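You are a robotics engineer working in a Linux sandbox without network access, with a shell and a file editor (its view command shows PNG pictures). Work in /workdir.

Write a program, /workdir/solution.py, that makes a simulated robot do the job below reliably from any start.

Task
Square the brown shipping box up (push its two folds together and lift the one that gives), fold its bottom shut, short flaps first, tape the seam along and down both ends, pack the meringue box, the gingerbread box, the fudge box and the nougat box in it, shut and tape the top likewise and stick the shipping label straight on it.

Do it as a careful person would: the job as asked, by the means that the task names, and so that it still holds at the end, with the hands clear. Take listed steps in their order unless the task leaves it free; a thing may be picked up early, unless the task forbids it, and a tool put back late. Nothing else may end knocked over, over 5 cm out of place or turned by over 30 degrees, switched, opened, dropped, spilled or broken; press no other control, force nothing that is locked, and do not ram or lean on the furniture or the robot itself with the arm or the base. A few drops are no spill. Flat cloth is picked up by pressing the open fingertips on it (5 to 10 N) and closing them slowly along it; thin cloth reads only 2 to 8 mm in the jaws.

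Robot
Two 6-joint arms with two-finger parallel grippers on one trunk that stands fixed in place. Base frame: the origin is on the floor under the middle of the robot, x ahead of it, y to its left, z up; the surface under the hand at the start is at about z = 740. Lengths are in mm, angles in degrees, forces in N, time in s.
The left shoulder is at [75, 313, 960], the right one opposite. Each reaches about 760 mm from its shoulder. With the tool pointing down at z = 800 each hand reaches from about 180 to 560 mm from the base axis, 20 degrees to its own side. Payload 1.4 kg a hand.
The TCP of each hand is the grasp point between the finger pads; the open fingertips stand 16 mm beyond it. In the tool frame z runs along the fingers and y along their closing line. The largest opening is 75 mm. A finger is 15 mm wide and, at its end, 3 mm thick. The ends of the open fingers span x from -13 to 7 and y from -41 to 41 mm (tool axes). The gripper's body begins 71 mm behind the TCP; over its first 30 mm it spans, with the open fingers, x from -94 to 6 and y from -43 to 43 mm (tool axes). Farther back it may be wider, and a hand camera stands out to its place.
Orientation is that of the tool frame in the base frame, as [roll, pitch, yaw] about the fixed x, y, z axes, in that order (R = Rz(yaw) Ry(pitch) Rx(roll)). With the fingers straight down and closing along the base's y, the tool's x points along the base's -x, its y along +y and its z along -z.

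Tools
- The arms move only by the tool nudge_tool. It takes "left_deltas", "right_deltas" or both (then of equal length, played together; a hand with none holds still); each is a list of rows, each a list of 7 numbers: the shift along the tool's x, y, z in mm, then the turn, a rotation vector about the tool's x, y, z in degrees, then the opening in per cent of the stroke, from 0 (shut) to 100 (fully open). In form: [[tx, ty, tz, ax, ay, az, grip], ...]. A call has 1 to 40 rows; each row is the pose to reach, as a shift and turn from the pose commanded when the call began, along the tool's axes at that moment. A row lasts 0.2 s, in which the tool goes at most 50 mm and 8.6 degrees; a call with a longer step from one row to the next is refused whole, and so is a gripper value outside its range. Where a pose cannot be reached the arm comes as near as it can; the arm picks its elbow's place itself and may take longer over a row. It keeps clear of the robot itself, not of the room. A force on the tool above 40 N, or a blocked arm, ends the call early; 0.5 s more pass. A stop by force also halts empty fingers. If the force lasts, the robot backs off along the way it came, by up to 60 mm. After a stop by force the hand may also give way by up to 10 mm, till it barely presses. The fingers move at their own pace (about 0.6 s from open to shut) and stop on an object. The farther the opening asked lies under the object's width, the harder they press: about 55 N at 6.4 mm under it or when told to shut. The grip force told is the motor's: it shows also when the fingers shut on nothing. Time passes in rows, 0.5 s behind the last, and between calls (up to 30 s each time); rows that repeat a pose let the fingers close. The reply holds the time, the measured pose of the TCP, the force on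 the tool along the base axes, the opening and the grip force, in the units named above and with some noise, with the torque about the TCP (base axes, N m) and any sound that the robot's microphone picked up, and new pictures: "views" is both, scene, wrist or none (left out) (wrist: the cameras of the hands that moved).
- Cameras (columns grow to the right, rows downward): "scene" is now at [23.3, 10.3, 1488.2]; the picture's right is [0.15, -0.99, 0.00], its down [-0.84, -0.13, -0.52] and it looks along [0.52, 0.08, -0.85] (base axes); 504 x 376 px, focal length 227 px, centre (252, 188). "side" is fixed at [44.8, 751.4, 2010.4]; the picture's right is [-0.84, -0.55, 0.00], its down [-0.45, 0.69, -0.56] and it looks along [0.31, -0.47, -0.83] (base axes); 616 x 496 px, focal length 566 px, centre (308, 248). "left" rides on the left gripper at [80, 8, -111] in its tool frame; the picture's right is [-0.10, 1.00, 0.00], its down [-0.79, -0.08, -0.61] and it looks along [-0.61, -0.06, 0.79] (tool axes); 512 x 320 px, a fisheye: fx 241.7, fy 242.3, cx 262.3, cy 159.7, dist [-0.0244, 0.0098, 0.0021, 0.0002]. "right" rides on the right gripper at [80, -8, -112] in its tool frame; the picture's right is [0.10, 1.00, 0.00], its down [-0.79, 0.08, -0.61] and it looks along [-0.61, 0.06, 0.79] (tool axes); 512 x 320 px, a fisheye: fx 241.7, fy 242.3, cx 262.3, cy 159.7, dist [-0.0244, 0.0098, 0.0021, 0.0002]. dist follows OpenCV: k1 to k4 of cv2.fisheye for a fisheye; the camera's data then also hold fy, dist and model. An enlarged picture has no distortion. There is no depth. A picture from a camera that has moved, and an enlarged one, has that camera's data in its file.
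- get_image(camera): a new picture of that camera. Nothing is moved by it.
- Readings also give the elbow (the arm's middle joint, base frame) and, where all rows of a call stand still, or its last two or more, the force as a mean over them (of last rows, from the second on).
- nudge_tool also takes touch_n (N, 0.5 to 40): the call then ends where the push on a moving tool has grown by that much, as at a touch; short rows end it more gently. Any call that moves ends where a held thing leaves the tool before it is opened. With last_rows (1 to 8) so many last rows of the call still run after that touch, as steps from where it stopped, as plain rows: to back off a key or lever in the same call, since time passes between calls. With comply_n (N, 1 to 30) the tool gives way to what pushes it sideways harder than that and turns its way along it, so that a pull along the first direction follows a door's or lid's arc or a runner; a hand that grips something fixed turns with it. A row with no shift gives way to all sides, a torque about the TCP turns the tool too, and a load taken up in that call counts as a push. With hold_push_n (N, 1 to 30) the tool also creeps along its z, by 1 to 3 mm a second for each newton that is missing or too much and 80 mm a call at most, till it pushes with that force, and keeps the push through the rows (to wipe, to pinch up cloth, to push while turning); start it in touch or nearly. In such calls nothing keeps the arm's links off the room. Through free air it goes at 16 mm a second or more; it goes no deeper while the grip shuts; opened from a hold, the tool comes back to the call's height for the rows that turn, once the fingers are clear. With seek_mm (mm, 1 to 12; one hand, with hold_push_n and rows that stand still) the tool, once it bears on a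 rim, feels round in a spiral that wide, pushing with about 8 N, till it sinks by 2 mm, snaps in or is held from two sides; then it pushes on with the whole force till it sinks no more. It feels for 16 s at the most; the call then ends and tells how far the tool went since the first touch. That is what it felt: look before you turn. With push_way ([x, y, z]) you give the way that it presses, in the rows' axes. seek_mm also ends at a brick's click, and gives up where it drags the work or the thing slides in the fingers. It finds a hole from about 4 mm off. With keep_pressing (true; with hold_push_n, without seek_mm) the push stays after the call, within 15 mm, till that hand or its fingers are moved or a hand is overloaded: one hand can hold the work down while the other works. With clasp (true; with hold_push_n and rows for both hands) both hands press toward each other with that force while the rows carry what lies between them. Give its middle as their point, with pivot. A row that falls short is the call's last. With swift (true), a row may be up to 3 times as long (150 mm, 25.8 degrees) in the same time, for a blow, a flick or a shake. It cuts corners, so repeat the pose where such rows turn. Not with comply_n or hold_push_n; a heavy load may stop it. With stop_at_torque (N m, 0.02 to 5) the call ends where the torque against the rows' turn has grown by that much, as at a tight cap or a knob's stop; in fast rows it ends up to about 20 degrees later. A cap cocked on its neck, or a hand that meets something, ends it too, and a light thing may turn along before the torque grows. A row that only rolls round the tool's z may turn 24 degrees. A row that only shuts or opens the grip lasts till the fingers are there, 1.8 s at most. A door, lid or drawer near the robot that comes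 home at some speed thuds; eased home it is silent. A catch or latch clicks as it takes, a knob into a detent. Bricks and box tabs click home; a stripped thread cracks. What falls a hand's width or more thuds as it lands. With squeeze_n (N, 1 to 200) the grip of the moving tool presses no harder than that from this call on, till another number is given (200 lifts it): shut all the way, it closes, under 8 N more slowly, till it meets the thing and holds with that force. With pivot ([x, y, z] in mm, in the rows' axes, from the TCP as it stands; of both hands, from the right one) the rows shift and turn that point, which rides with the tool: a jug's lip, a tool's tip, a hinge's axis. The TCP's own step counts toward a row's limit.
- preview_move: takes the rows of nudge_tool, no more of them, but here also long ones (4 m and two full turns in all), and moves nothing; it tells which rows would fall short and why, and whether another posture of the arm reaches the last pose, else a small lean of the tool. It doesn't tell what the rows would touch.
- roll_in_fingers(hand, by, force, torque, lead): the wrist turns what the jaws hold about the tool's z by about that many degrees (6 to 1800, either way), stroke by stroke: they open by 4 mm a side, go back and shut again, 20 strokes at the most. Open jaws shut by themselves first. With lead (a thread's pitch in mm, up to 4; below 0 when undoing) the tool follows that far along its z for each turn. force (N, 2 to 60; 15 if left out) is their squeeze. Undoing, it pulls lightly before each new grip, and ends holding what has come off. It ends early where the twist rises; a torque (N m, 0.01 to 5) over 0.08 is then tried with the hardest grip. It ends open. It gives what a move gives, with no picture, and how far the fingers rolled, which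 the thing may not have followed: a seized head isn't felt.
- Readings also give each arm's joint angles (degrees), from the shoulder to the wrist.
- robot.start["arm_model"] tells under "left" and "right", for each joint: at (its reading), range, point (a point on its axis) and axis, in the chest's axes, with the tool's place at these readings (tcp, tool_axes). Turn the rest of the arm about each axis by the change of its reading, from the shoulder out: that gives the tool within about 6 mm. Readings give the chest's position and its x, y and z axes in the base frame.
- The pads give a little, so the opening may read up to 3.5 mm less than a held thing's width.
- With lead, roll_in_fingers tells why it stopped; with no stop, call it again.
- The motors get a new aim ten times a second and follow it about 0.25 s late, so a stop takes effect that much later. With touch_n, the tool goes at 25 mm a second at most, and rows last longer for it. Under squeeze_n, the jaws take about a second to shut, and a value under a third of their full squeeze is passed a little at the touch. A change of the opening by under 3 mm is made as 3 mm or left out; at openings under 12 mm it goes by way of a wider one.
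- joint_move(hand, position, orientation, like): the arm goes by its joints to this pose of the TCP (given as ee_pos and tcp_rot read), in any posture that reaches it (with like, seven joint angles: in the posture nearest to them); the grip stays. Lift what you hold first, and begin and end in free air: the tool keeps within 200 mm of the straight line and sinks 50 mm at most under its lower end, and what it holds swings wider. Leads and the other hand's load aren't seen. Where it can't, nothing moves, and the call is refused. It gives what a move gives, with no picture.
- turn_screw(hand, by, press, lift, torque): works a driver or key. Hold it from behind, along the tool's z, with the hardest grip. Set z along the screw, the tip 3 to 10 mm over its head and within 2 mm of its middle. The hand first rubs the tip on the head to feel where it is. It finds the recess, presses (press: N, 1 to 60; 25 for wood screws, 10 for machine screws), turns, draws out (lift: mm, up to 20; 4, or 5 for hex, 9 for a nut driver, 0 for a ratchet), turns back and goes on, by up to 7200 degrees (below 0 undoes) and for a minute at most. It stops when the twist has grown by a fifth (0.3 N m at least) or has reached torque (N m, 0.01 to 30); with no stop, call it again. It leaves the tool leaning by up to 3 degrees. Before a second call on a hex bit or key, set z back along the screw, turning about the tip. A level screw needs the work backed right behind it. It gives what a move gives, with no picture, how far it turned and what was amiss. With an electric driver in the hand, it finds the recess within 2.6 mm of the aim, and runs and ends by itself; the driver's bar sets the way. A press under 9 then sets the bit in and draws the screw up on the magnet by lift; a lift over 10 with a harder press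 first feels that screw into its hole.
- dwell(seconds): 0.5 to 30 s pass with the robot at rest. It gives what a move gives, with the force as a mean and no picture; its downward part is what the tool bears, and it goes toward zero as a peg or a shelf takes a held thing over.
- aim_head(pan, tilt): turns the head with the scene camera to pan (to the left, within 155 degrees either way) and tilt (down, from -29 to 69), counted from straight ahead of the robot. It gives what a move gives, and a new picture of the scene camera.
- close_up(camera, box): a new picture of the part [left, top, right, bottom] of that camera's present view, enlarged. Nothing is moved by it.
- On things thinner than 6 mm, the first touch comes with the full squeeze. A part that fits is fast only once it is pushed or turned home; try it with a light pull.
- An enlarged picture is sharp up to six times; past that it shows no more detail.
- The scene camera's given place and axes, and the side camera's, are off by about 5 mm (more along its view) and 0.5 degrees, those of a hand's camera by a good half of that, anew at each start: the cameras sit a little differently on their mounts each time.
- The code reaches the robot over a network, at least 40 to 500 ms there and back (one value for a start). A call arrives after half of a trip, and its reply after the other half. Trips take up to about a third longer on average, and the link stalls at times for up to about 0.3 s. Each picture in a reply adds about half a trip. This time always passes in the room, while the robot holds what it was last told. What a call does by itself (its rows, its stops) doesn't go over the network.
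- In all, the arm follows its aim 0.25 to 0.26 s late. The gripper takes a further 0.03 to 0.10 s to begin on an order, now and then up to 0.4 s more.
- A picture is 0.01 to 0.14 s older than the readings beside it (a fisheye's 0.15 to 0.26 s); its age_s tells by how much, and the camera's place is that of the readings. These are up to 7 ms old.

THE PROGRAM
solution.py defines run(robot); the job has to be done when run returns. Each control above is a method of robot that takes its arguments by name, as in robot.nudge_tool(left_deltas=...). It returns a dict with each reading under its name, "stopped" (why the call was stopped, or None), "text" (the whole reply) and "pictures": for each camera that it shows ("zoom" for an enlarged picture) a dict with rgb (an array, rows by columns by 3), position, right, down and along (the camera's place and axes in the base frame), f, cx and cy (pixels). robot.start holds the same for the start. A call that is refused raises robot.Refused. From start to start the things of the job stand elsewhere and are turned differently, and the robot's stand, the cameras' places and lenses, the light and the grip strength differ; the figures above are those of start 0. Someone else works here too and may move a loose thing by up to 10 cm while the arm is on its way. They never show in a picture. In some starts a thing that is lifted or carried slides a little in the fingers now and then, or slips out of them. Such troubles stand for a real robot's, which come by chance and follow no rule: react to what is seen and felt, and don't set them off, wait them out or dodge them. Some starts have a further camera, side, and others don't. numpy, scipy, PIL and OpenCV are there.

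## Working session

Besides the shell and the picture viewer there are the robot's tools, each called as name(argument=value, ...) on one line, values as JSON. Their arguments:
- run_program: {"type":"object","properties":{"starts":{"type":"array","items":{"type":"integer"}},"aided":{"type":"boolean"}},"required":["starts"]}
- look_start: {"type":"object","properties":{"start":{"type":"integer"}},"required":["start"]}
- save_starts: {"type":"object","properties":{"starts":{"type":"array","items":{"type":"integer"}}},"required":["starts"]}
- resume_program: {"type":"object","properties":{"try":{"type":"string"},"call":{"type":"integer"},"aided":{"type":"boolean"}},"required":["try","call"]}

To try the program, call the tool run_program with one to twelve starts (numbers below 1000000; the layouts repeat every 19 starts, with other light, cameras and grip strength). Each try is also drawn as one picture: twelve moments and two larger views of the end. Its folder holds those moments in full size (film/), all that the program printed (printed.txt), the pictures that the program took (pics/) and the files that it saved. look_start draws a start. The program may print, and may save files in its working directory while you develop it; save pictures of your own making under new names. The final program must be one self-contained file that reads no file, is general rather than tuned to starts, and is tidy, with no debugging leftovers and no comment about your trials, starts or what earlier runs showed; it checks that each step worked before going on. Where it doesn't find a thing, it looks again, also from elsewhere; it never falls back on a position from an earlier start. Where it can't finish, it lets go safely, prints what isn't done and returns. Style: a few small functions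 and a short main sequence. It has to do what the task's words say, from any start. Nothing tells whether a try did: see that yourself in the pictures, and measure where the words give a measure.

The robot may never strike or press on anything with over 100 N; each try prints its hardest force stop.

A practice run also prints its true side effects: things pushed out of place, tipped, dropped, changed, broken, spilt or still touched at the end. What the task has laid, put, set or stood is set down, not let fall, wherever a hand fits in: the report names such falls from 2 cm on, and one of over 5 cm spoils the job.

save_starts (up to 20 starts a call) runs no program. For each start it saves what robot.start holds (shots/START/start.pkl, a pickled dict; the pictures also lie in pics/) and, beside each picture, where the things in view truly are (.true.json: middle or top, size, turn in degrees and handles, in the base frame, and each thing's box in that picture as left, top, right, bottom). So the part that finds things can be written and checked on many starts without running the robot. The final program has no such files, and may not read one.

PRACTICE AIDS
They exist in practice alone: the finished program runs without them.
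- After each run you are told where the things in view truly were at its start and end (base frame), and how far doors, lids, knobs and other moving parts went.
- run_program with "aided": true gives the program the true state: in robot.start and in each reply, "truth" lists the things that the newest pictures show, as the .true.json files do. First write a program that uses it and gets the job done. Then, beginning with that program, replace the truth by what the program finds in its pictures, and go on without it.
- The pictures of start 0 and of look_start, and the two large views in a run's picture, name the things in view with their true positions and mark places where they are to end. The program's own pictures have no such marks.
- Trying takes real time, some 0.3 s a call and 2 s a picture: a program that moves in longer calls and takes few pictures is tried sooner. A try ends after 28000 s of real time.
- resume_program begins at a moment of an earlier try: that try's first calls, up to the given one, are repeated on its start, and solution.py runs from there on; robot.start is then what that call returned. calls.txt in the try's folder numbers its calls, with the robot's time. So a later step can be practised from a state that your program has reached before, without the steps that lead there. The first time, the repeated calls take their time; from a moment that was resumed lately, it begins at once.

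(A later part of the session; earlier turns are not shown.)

run_program(starts=[1,4,2,7], aided=true)

```text
start 1: the program ran to its end; ended at 173 s after 120 calls; force stops 0; side effects: none; picture: runs/088_start1/film.png
truly, at the start (base frame, mm): meringue box middle [409.0, 337.0, 761.0], turned -169.0 degrees; brown shipping box inside top [433.0, 180.0, 823.0], turned -90.0 degrees; gingerbread box middle [401.0, 509.0, 757.0], turned -46.0 degrees; fudge box middle [491.0, -370.0, 755.0], turned 93.0 degrees; nougat box middle [379.0, -408.0, 754.0], turned 130.0 degrees; shipping label middle [583.0, 400.0, 815.0], turned -90.0 degrees; short toadstool stem middle [448.0, -570.0, 777.0], turned -90.0 degrees; tall toadstool stem middle [498.0, -620.0, 788.0], turned -90.0 degrees; chocolate fir middle [548.0, -570.0, 795.0], turned -90.0 degrees; red tape gun middle [486.0, -204.0, 769.0], turned -2.0 degrees; short toadstool stem middle [448.0, -670.0, 777.0], turned -90.0 degrees; chocolate fir middle [548.0, -620.0, 795.0], turned -90.0 degrees; cake pillar middle [598.0, -570.0, 801.0], turned -90.0 degrees; drying block middle [523.0, -645.0, 754.0], turned -90.0 degrees; chocolate fir middle [548.0, -670.0, 795.0], turned -90.0 degrees; cake pillar middle [598.0, -620.0, 801.0], turned -90.0 degrees
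truly, at the end (base frame, mm): meringue box middle [409.0, 337.0, 761.0], turned -169.0 degrees; brown shipping box inside top [441.0, 135.0, 823.0], turned -89.0 degrees; gingerbread box middle [401.0, 509.0, 757.0], turned -46.0 degrees; fudge box middle [491.0, -370.0, 755.0], turned 93.0 degrees; nougat box middle [379.0, -408.0, 754.0], turned 130.0 degrees; shipping label middle [583.0, 400.0, 815.0], turned -90.0 degrees; short toadstool stem middle [448.0, -570.0, 777.0], turned -90.0 degrees; short toadstool stem middle [448.0, -670.0, 777.0], turned -90.0 degrees; tall toadstool stem middle [498.0, -620.0, 788.0], turned -90.0 degrees; chocolate fir middle [548.0, -570.0, 795.0], turned -90.0 degrees; chocolate fir middle [548.0, -620.0, 795.0], turned -90.0 degrees; drying block middle [523.0, -645.0, 754.0], turned -90.0 degrees; chocolate fir middle [548.0, -670.0, 795.0], turned -90.0 degrees; cake pillar middle [598.0, -570.0, 801.0], turned -90.0 degrees; cake pillar middle [598.0, -620.0, 801.0], turned -90.0 degrees; brown shipping box left bottom flap middle [397.0, 164.0, 749.0], turned to -0.7 degrees (shut 90.0, open 0.0)
truly, parts that move: brown shipping box left bottom flap turns from 90 (shut) to 0 (open) degrees: 0 at the start, -0.7 to 0.2 on the way, -0.7 at the end; brown shipping box front bottom flap turns from 90 (shut) to 0 (open) degrees: 0 at the start, 0 to 0 on the way, 0 at the end; brown shipping box left wall turns from 90 (shut) to 0 (open) degrees: 2 at the start, 2 to 5.8 on the way, 2 at the end; brown shipping box left top flap turns from 90 (shut) to 0 (open) degrees: 0 at the start, 0 to 0 on the way, 0 at the end; brown shipping box front top flap turns from 90 (shut) to 0 (open) degrees: 0 at the start, 0 to 0.1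 on the way, 0 at the end; brown shipping box back wall turns from 90 (shut) to 0 (open) degrees: 178 at the start, 174.2 to 178 on the way, 178 at the end; brown shipping box back bottom flap turns from 90 (shut) to 0 (open) degrees: 0 at the start, 0 to 0.5 on the way, 0.4 at the end; brown shipping box back top flap turns from 90 (shut) to 0 (open) degrees: 0 at the start, 0 to 0 on the way, 0 at the end
Stopped, because the folds don't give. Not done: square the box up

start 4: the program ran to its end; ended at 62 s after 37 calls; force stops 1, the hardest at 40 N; side effects: none; picture: runs/088_start4/film.png
truly, at the start (base frame, mm): meringue box middle [373.0, 403.0, 761.0], turned 19.0 degrees; brown shipping box inside top [333.0, 30.0, 823.0], turned -90.0 degrees; gingerbread box middle [250.0, 234.0, 757.0], turned 72.0 degrees; fudge box middle [271.0, -542.0, 755.0], turned 149.0 degrees; nougat box middle [382.0, -527.0, 754.0], turned -5.0 degrees; shipping label middle [483.0, 250.0, 815.0], turned -90.0 degrees; brown shipping box left bottom flap middle [291.0, 60.0, 748.0], turned to 0.0 degrees (shut 90.0, open 0.0); brown shipping box left wall middle [378.0, 60.0, 748.0], turned to 2.0 degrees (shut 90.0, open 0.0); brown shipping box front bottom flap middle [287.0, 30.0, 742.0], turned to 0.0 degrees (shut 90.0, open 0.0); short toadstool stem middle [348.0, -720.0, 777.0], turned -90.0 degrees; red tape gun middle [387.0, -353.0, 769.0], turned -2.0 degrees; chocolate fir middle [448.0, -720.0, 795.0], turned -90.0 degrees; brown shipping box left top flap middle [465.0, 60.0, 748.0], turned to 0.0 degrees (shut 90.0, open 0.0); cake pillar middle [498.0, -720.0, 801.0], turned -90.0 degrees; label feeder middle [509.0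, 250.0, 777.0], turned -90.0 degrees; tall toadstool stem middle [398.0, -770.0, 788.0], turned -90.0 degrees
truly, at the end (base frame, mm): brown shipping box middle [378.0, 30.0, 742.0], turned -90.0 degrees; meringue box middle [373.0, 403.0, 761.0], turned 19.0 degrees; brown shipping box inside top [333.0, 30.0, 823.0], turned -90.0 degrees; gingerbread box middle [250.0, 234.0, 757.0], turned 72.0 degrees; fudge box middle [271.0, -542.0, 755.0], turned 149.0 degrees; nougat box middle [382.0, -527.0, 754.0], turned -5.0 degrees; shipping label middle [483.0, 250.0, 815.0], turned -90.0 degrees; red tape gun middle [387.0, -353.0, 769.0], turned -2.0 degrees; short toadstool stem middle [348.0, -720.0, 777.0], turned -90.0 degrees; chocolate fir middle [448.0, -720.0, 795.0], turned -90.0 degrees; tall toadstool stem middle [398.0, -770.0, 788.0], turned -90.0 degrees; cake pillar middle [498.0, -720.0, 801.0], turned -90.0 degrees; chocolate fir middle [448.0, -770.0, 795.0], turned -90.0 degrees; label feeder middle [509.0, 250.0, 777.0], turned -90.0 degrees; brown shipping box right bottom flap middle [291.0, -160.0, 745.0], turned to -0.0 degrees (shut 90.0, open 0.0); short toadstool stem middle [348.0, -820.0, 777.0], turned -90.0 degrees
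truly, parts that move: brown shipping box left bottom flap turns from 90 (shut) to 0 (open) degrees: 0 at the start, 0 to 0 on the way, 0 at the end; brown shipping box left wall turns from 90 (shut) to 0 (open) degrees: 2 at the start, 2 to 2 on the way, 2 at the end; brown shipping box front bottom flap turns from 90 (shut) to 0 (open) degrees: 0 at the start, 0 to 0 on the way, 0 at the end; brown shipping box left top flap turns from 90 (shut) to 0 (open) degrees: 0 at the start, 0 to 0 on the way, 0 at the end; brown shipping box right bottom flap turns from 90 (shut) to 0 (open) degrees: -0 at the start, -0 to -0 on the way, -0 at the end; brown shipping box front top flap turns from 90 (shut) to 0 (open) degrees: 0 at the start, 0 to 0 on the way, 0 at the end; brown shipping box back bottom flap turns from 90 (shut) to 0 (open) degrees: 0 at the start, 0 to 0 on the way, 0 at the end; brown shipping box back wall turns from 90 (shut) to 0 (open) degrees: 178 at the start, 178 to 178 on the way, 178 at the end
Stopped, because stopped in row 3 (left hand): the force on the tool passed its limit at 40 N (the readings are from after the stop); the commanded pose is now the measured one. Not done: square the box up

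start 2: the program ran to its end; ended at 155 s after 80 calls; force stops 0; side effects: none; picture: runs/088_start2/film.png
truly, at the start (base frame, mm): meringue box middle [299.0, 331.0, 761.0], turned 21.0 degrees; brown shipping box inside top [312.0, 129.0, 823.0], turned -83.0 degrees; gingerbread box middle [307.0, 452.0, 757.0], turned -174.0 degrees; fudge box middle [294.0, -393.0, 755.0], turned -6.0 degrees; nougat box middle [421.0, -422.0, 754.0], turned -126.0 degrees; shipping label middle [443.0, 361.0, 815.0], turned -109.0 degrees; label feeder middle [467.0, 353.0, 777.0], turned -109.0 degrees; brown shipping box left wall middle [352.0, 164.0, 748.0], turned to 2.0 degrees (shut 90.0, open 0.0); brown shipping box left top flap middle [439.0, 174.0, 748.0], turned to 0.0 degrees (shut 90.0, open 0.0); brown shipping box left bottom flap middle [266.0, 154.0, 748.0], turned to 0.0 degrees (shut 90.0, open 0.0); red tape gun middle [415.0, -233.0, 769.0], turned -13.0 degrees; short toadstool stem middle [348.0, -620.0, 777.0], turned -90.0 degrees; brown shipping box front top flap middle [447.0, 145.0, 742.0], turned to 0.0 degrees (shut 90.0, open 0.0); brown shipping box front bottom flap middle [265.0, 124.0, 742.0], turned to 0.0 degrees (shut 90.0, open 0.0); chocolate fir middle [448.0, -620.0, 795.0], turned -90.0 degrees; tall toadstool stem middle [398.0, -670.0, 788.0], turned -90.0 degrees
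truly, at the end (base frame, mm): brown shipping box middle [367.0, 124.0, 742.0], turned -86.0 degrees; meringue box middle [299.0, 331.0, 761.0], turned 21.0 degrees; brown shipping box inside top [323.0, 121.0, 824.0], turned -86.0 degrees; gingerbread box middle [307.0, 452.0, 757.0], turned -174.0 degrees; fudge box middle [294.0, -393.0, 755.0], turned -6.0 degrees; nougat box middle [421.0, -422.0, 754.0], turned -126.0 degrees; shipping label middle [443.0, 361.0, 815.0], turned -109.0 degrees; short toadstool stem middle [348.0, -620.0, 777.0], turned -90.0 degrees; chocolate fir middle [448.0, -620.0, 795.0], turned -90.0 degrees; tall toadstool stem middle [398.0, -670.0, 788.0], turned -90.0 degrees; label feeder middle [467.0, 353.0, 777.0], turned -109.0 degrees; chocolate fir middle [448.0, -670.0, 795.0], turned -90.0 degrees; short toadstool stem middle [348.0, -720.0, 777.0], turned -90.0 degrees; cake pillar middle [498.0, -620.0, 801.0], turned -90.0 degrees; cake pillar middle [498.0, -670.0, 801.0], turned -90.0 degrees; drying block middle [423.0, -695.0, 754.0], turned -90.0 degrees
truly, parts that move: brown shipping box left wall turns from 90 (shut) to 0 (open) degrees: 2 at the start, 2 to 2 on the way, 2 at the end; brown shipping box left top flap turns from 90 (shut) to 0 (open) degrees: 0 at the start, 0 to 0 on the way, 0 at the end; brown shipping box left bottom flap turns from 90 (shut) to 0 (open) degrees: 0 at the start, 0 to 0.2 on the way, 0.2 at the end; brown shipping box front top flap turns from 90 (shut) to 0 (open) degrees: 0 at the start, 0 to 0 on the way, 0 at the end; brown shipping box front bottom flap turns from 90 (shut) to 0 (open) degrees: 0 at the start, 0 to 0 on the way, -0 at the end; brown shipping box back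 bottom flap turns from 90 (shut) to 0 (open) degrees: 0 at the start, 0 to 0.5 on the way, 0.4 at the end; brown shipping box back wall turns from 90 (shut) to 0 (open) degrees: 178 at the start, 178 to 178 on the way, 178 at the end; brown shipping box right bottom flap turns from 90 (shut) to 0 (open) degrees: -0 at the start, -0.1 to -0 on the way, -0 at the end
Stopped, because the folds don't give. Not done: square the box up

start 7: the program ran to its end; ended at 148 s after 79 calls; force stops 0; side effects: none; picture: runs/088_start7/film.png
truly, at the start (base frame, mm): brown shipping box middle [532.0, 182.0, 742.0], turned -103.0 degrees; meringue box middle [358.0, 310.0, 761.0], turned -98.0 degrees; brown shipping box inside top [488.0, 192.0, 823.0], turned -103.0 degrees; gingerbread box middle [444.0, 474.0, 757.0], turned 68.0 degrees; fudge box middle [325.0, -419.0, 755.0], turned 121.0 degrees; nougat box middle [454.0, -434.0, 754.0], turned 166.0 degrees; shipping label middle [564.0, 388.0, 815.0], turned -98.0 degrees; brown shipping box left bottom flap middle [453.0, 231.0, 748.0], turned to 0.0 degrees (shut 90.0, open 0.0); brown shipping box front bottom flap middle [442.0, 202.0, 742.0], turned to 0.0 degrees (shut 90.0, open 0.0); short toadstool stem middle [398.0, -620.0, 777.0], turned -90.0 degrees; brown shipping box back bottom flap middle [408.0, 46.0, 751.0], turned to 0.0 degrees (shut 90.0, open 0.0); brown shipping box left wall middle [538.0, 212.0, 748.0], turned to 2.0 degrees (shut 90.0, open 0.0); brown shipping box right bottom flap middle [405.0, 16.0, 745.0], turned to -0.0 degrees (shut 90.0, open 0.0); chocolate fir middle [498.0, -620.0, 795.0], turned -90.0 degrees; tall toadstool stem middle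 [448.0, -670.0, 788.0], turned -90.0 degrees; brown shipping box back wall middle [497.0, 26.0, 751.0], turned to 178.0 degrees (shut 90.0, open 0.0)
truly, at the end (base frame, mm): brown shipping box middle [529.0, 132.0, 742.0], turned -99.0 degrees; meringue box middle [358.0, 310.0, 761.0], turned -98.0 degrees; brown shipping box inside top [485.0, 138.0, 823.0], turned -99.0 degrees; gingerbread box middle [444.0, 474.0, 757.0], turned 68.0 degrees; fudge box middle [325.0, -419.0, 755.0], turned 121.0 degrees; nougat box middle [454.0, -434.0, 754.0], turned 166.0 degrees; shipping label middle [564.0, 388.0, 815.0], turned -98.0 degrees; short toadstool stem middle [398.0, -620.0, 777.0], turned -90.0 degrees; tall toadstool stem middle [448.0, -670.0, 788.0], turned -90.0 degrees; chocolate fir middle [498.0, -620.0, 795.0], turned -90.0 degrees; short toadstool stem middle [398.0, -720.0, 777.0], turned -90.0 degrees; chocolate fir middle [498.0, -670.0, 795.0], turned -90.0 degrees; cake pillar middle [548.0, -620.0, 801.0], turned -90.0 degrees; drying block middle [473.0, -695.0, 754.0], turned -90.0 degrees; chocolate fir middle [498.0, -720.0, 795.0], turned -90.0 degrees; cake pillar middle [548.0, -670.0, 801.0], turned -90.0 degrees
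truly, parts that move: brown shipping box left bottom flap turns from 90 (shut) to 0 (open) degrees: 0 at the start, 0 to 0.4 on the way, 0.3 at the end; brown shipping box front bottom flap turns from 90 (shut) to 0 (open) degrees: 0 at the start, 0 to 0 on the way, 0 at the end; brown shipping box back bottom flap turns from 90 (shut) to 0 (open) degrees: 0 at the start, 0 to 0.5 on the way, 0.5 at the end; brown shipping box left wall turns from 90 (shut) to 0 (open) degrees: 2 at the start, 2 to 2 on the way, 2 at the end; brown shipping box right bottom flap turns from 90 (shut) to 0 (open) degrees: -0 at the start, -0.1 to -0 on the way, -0.1 at the end; brown shipping box back wall turns from 90 (shut) to 0 (open) degrees: 178 at the start, 178 to 178 on the way, 178 at the end; brown shipping box left top flap turns from 90 (shut) to 0 (open) degrees: 0 at the start, 0 to 0 on the way, 0 at the end; brown shipping box front top flap turns from 90 (shut) to 0 (open) degrees: 0 at the start, 0 to 0.1 on the way, 0 at the end
Stopped, because the folds don't give. Not done: square the box up
```

```bash
cd /workdir; ls; wc -l src/*
```

```text
__pycache__
cache
exp
l.sh
m.sh
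mk.sh
pics
runs
shots
solution.py
src
src_0
start0
tools
view
   93 src/a_geom.py
  117 src/b_vision.py
  480 src/c_robot.py
  108 src/d_a_things.py
  109 src/d_b_box.py
  117 src/e_square.py
   63 src/f_clasp.py
  121 src/g_flaps.py
  103 src/h_gun.py
  118 src/i_tape.py
   75 src/j_pack.py
   83 src/k_label.py
   57 src/m_main.py
 1644 total
```

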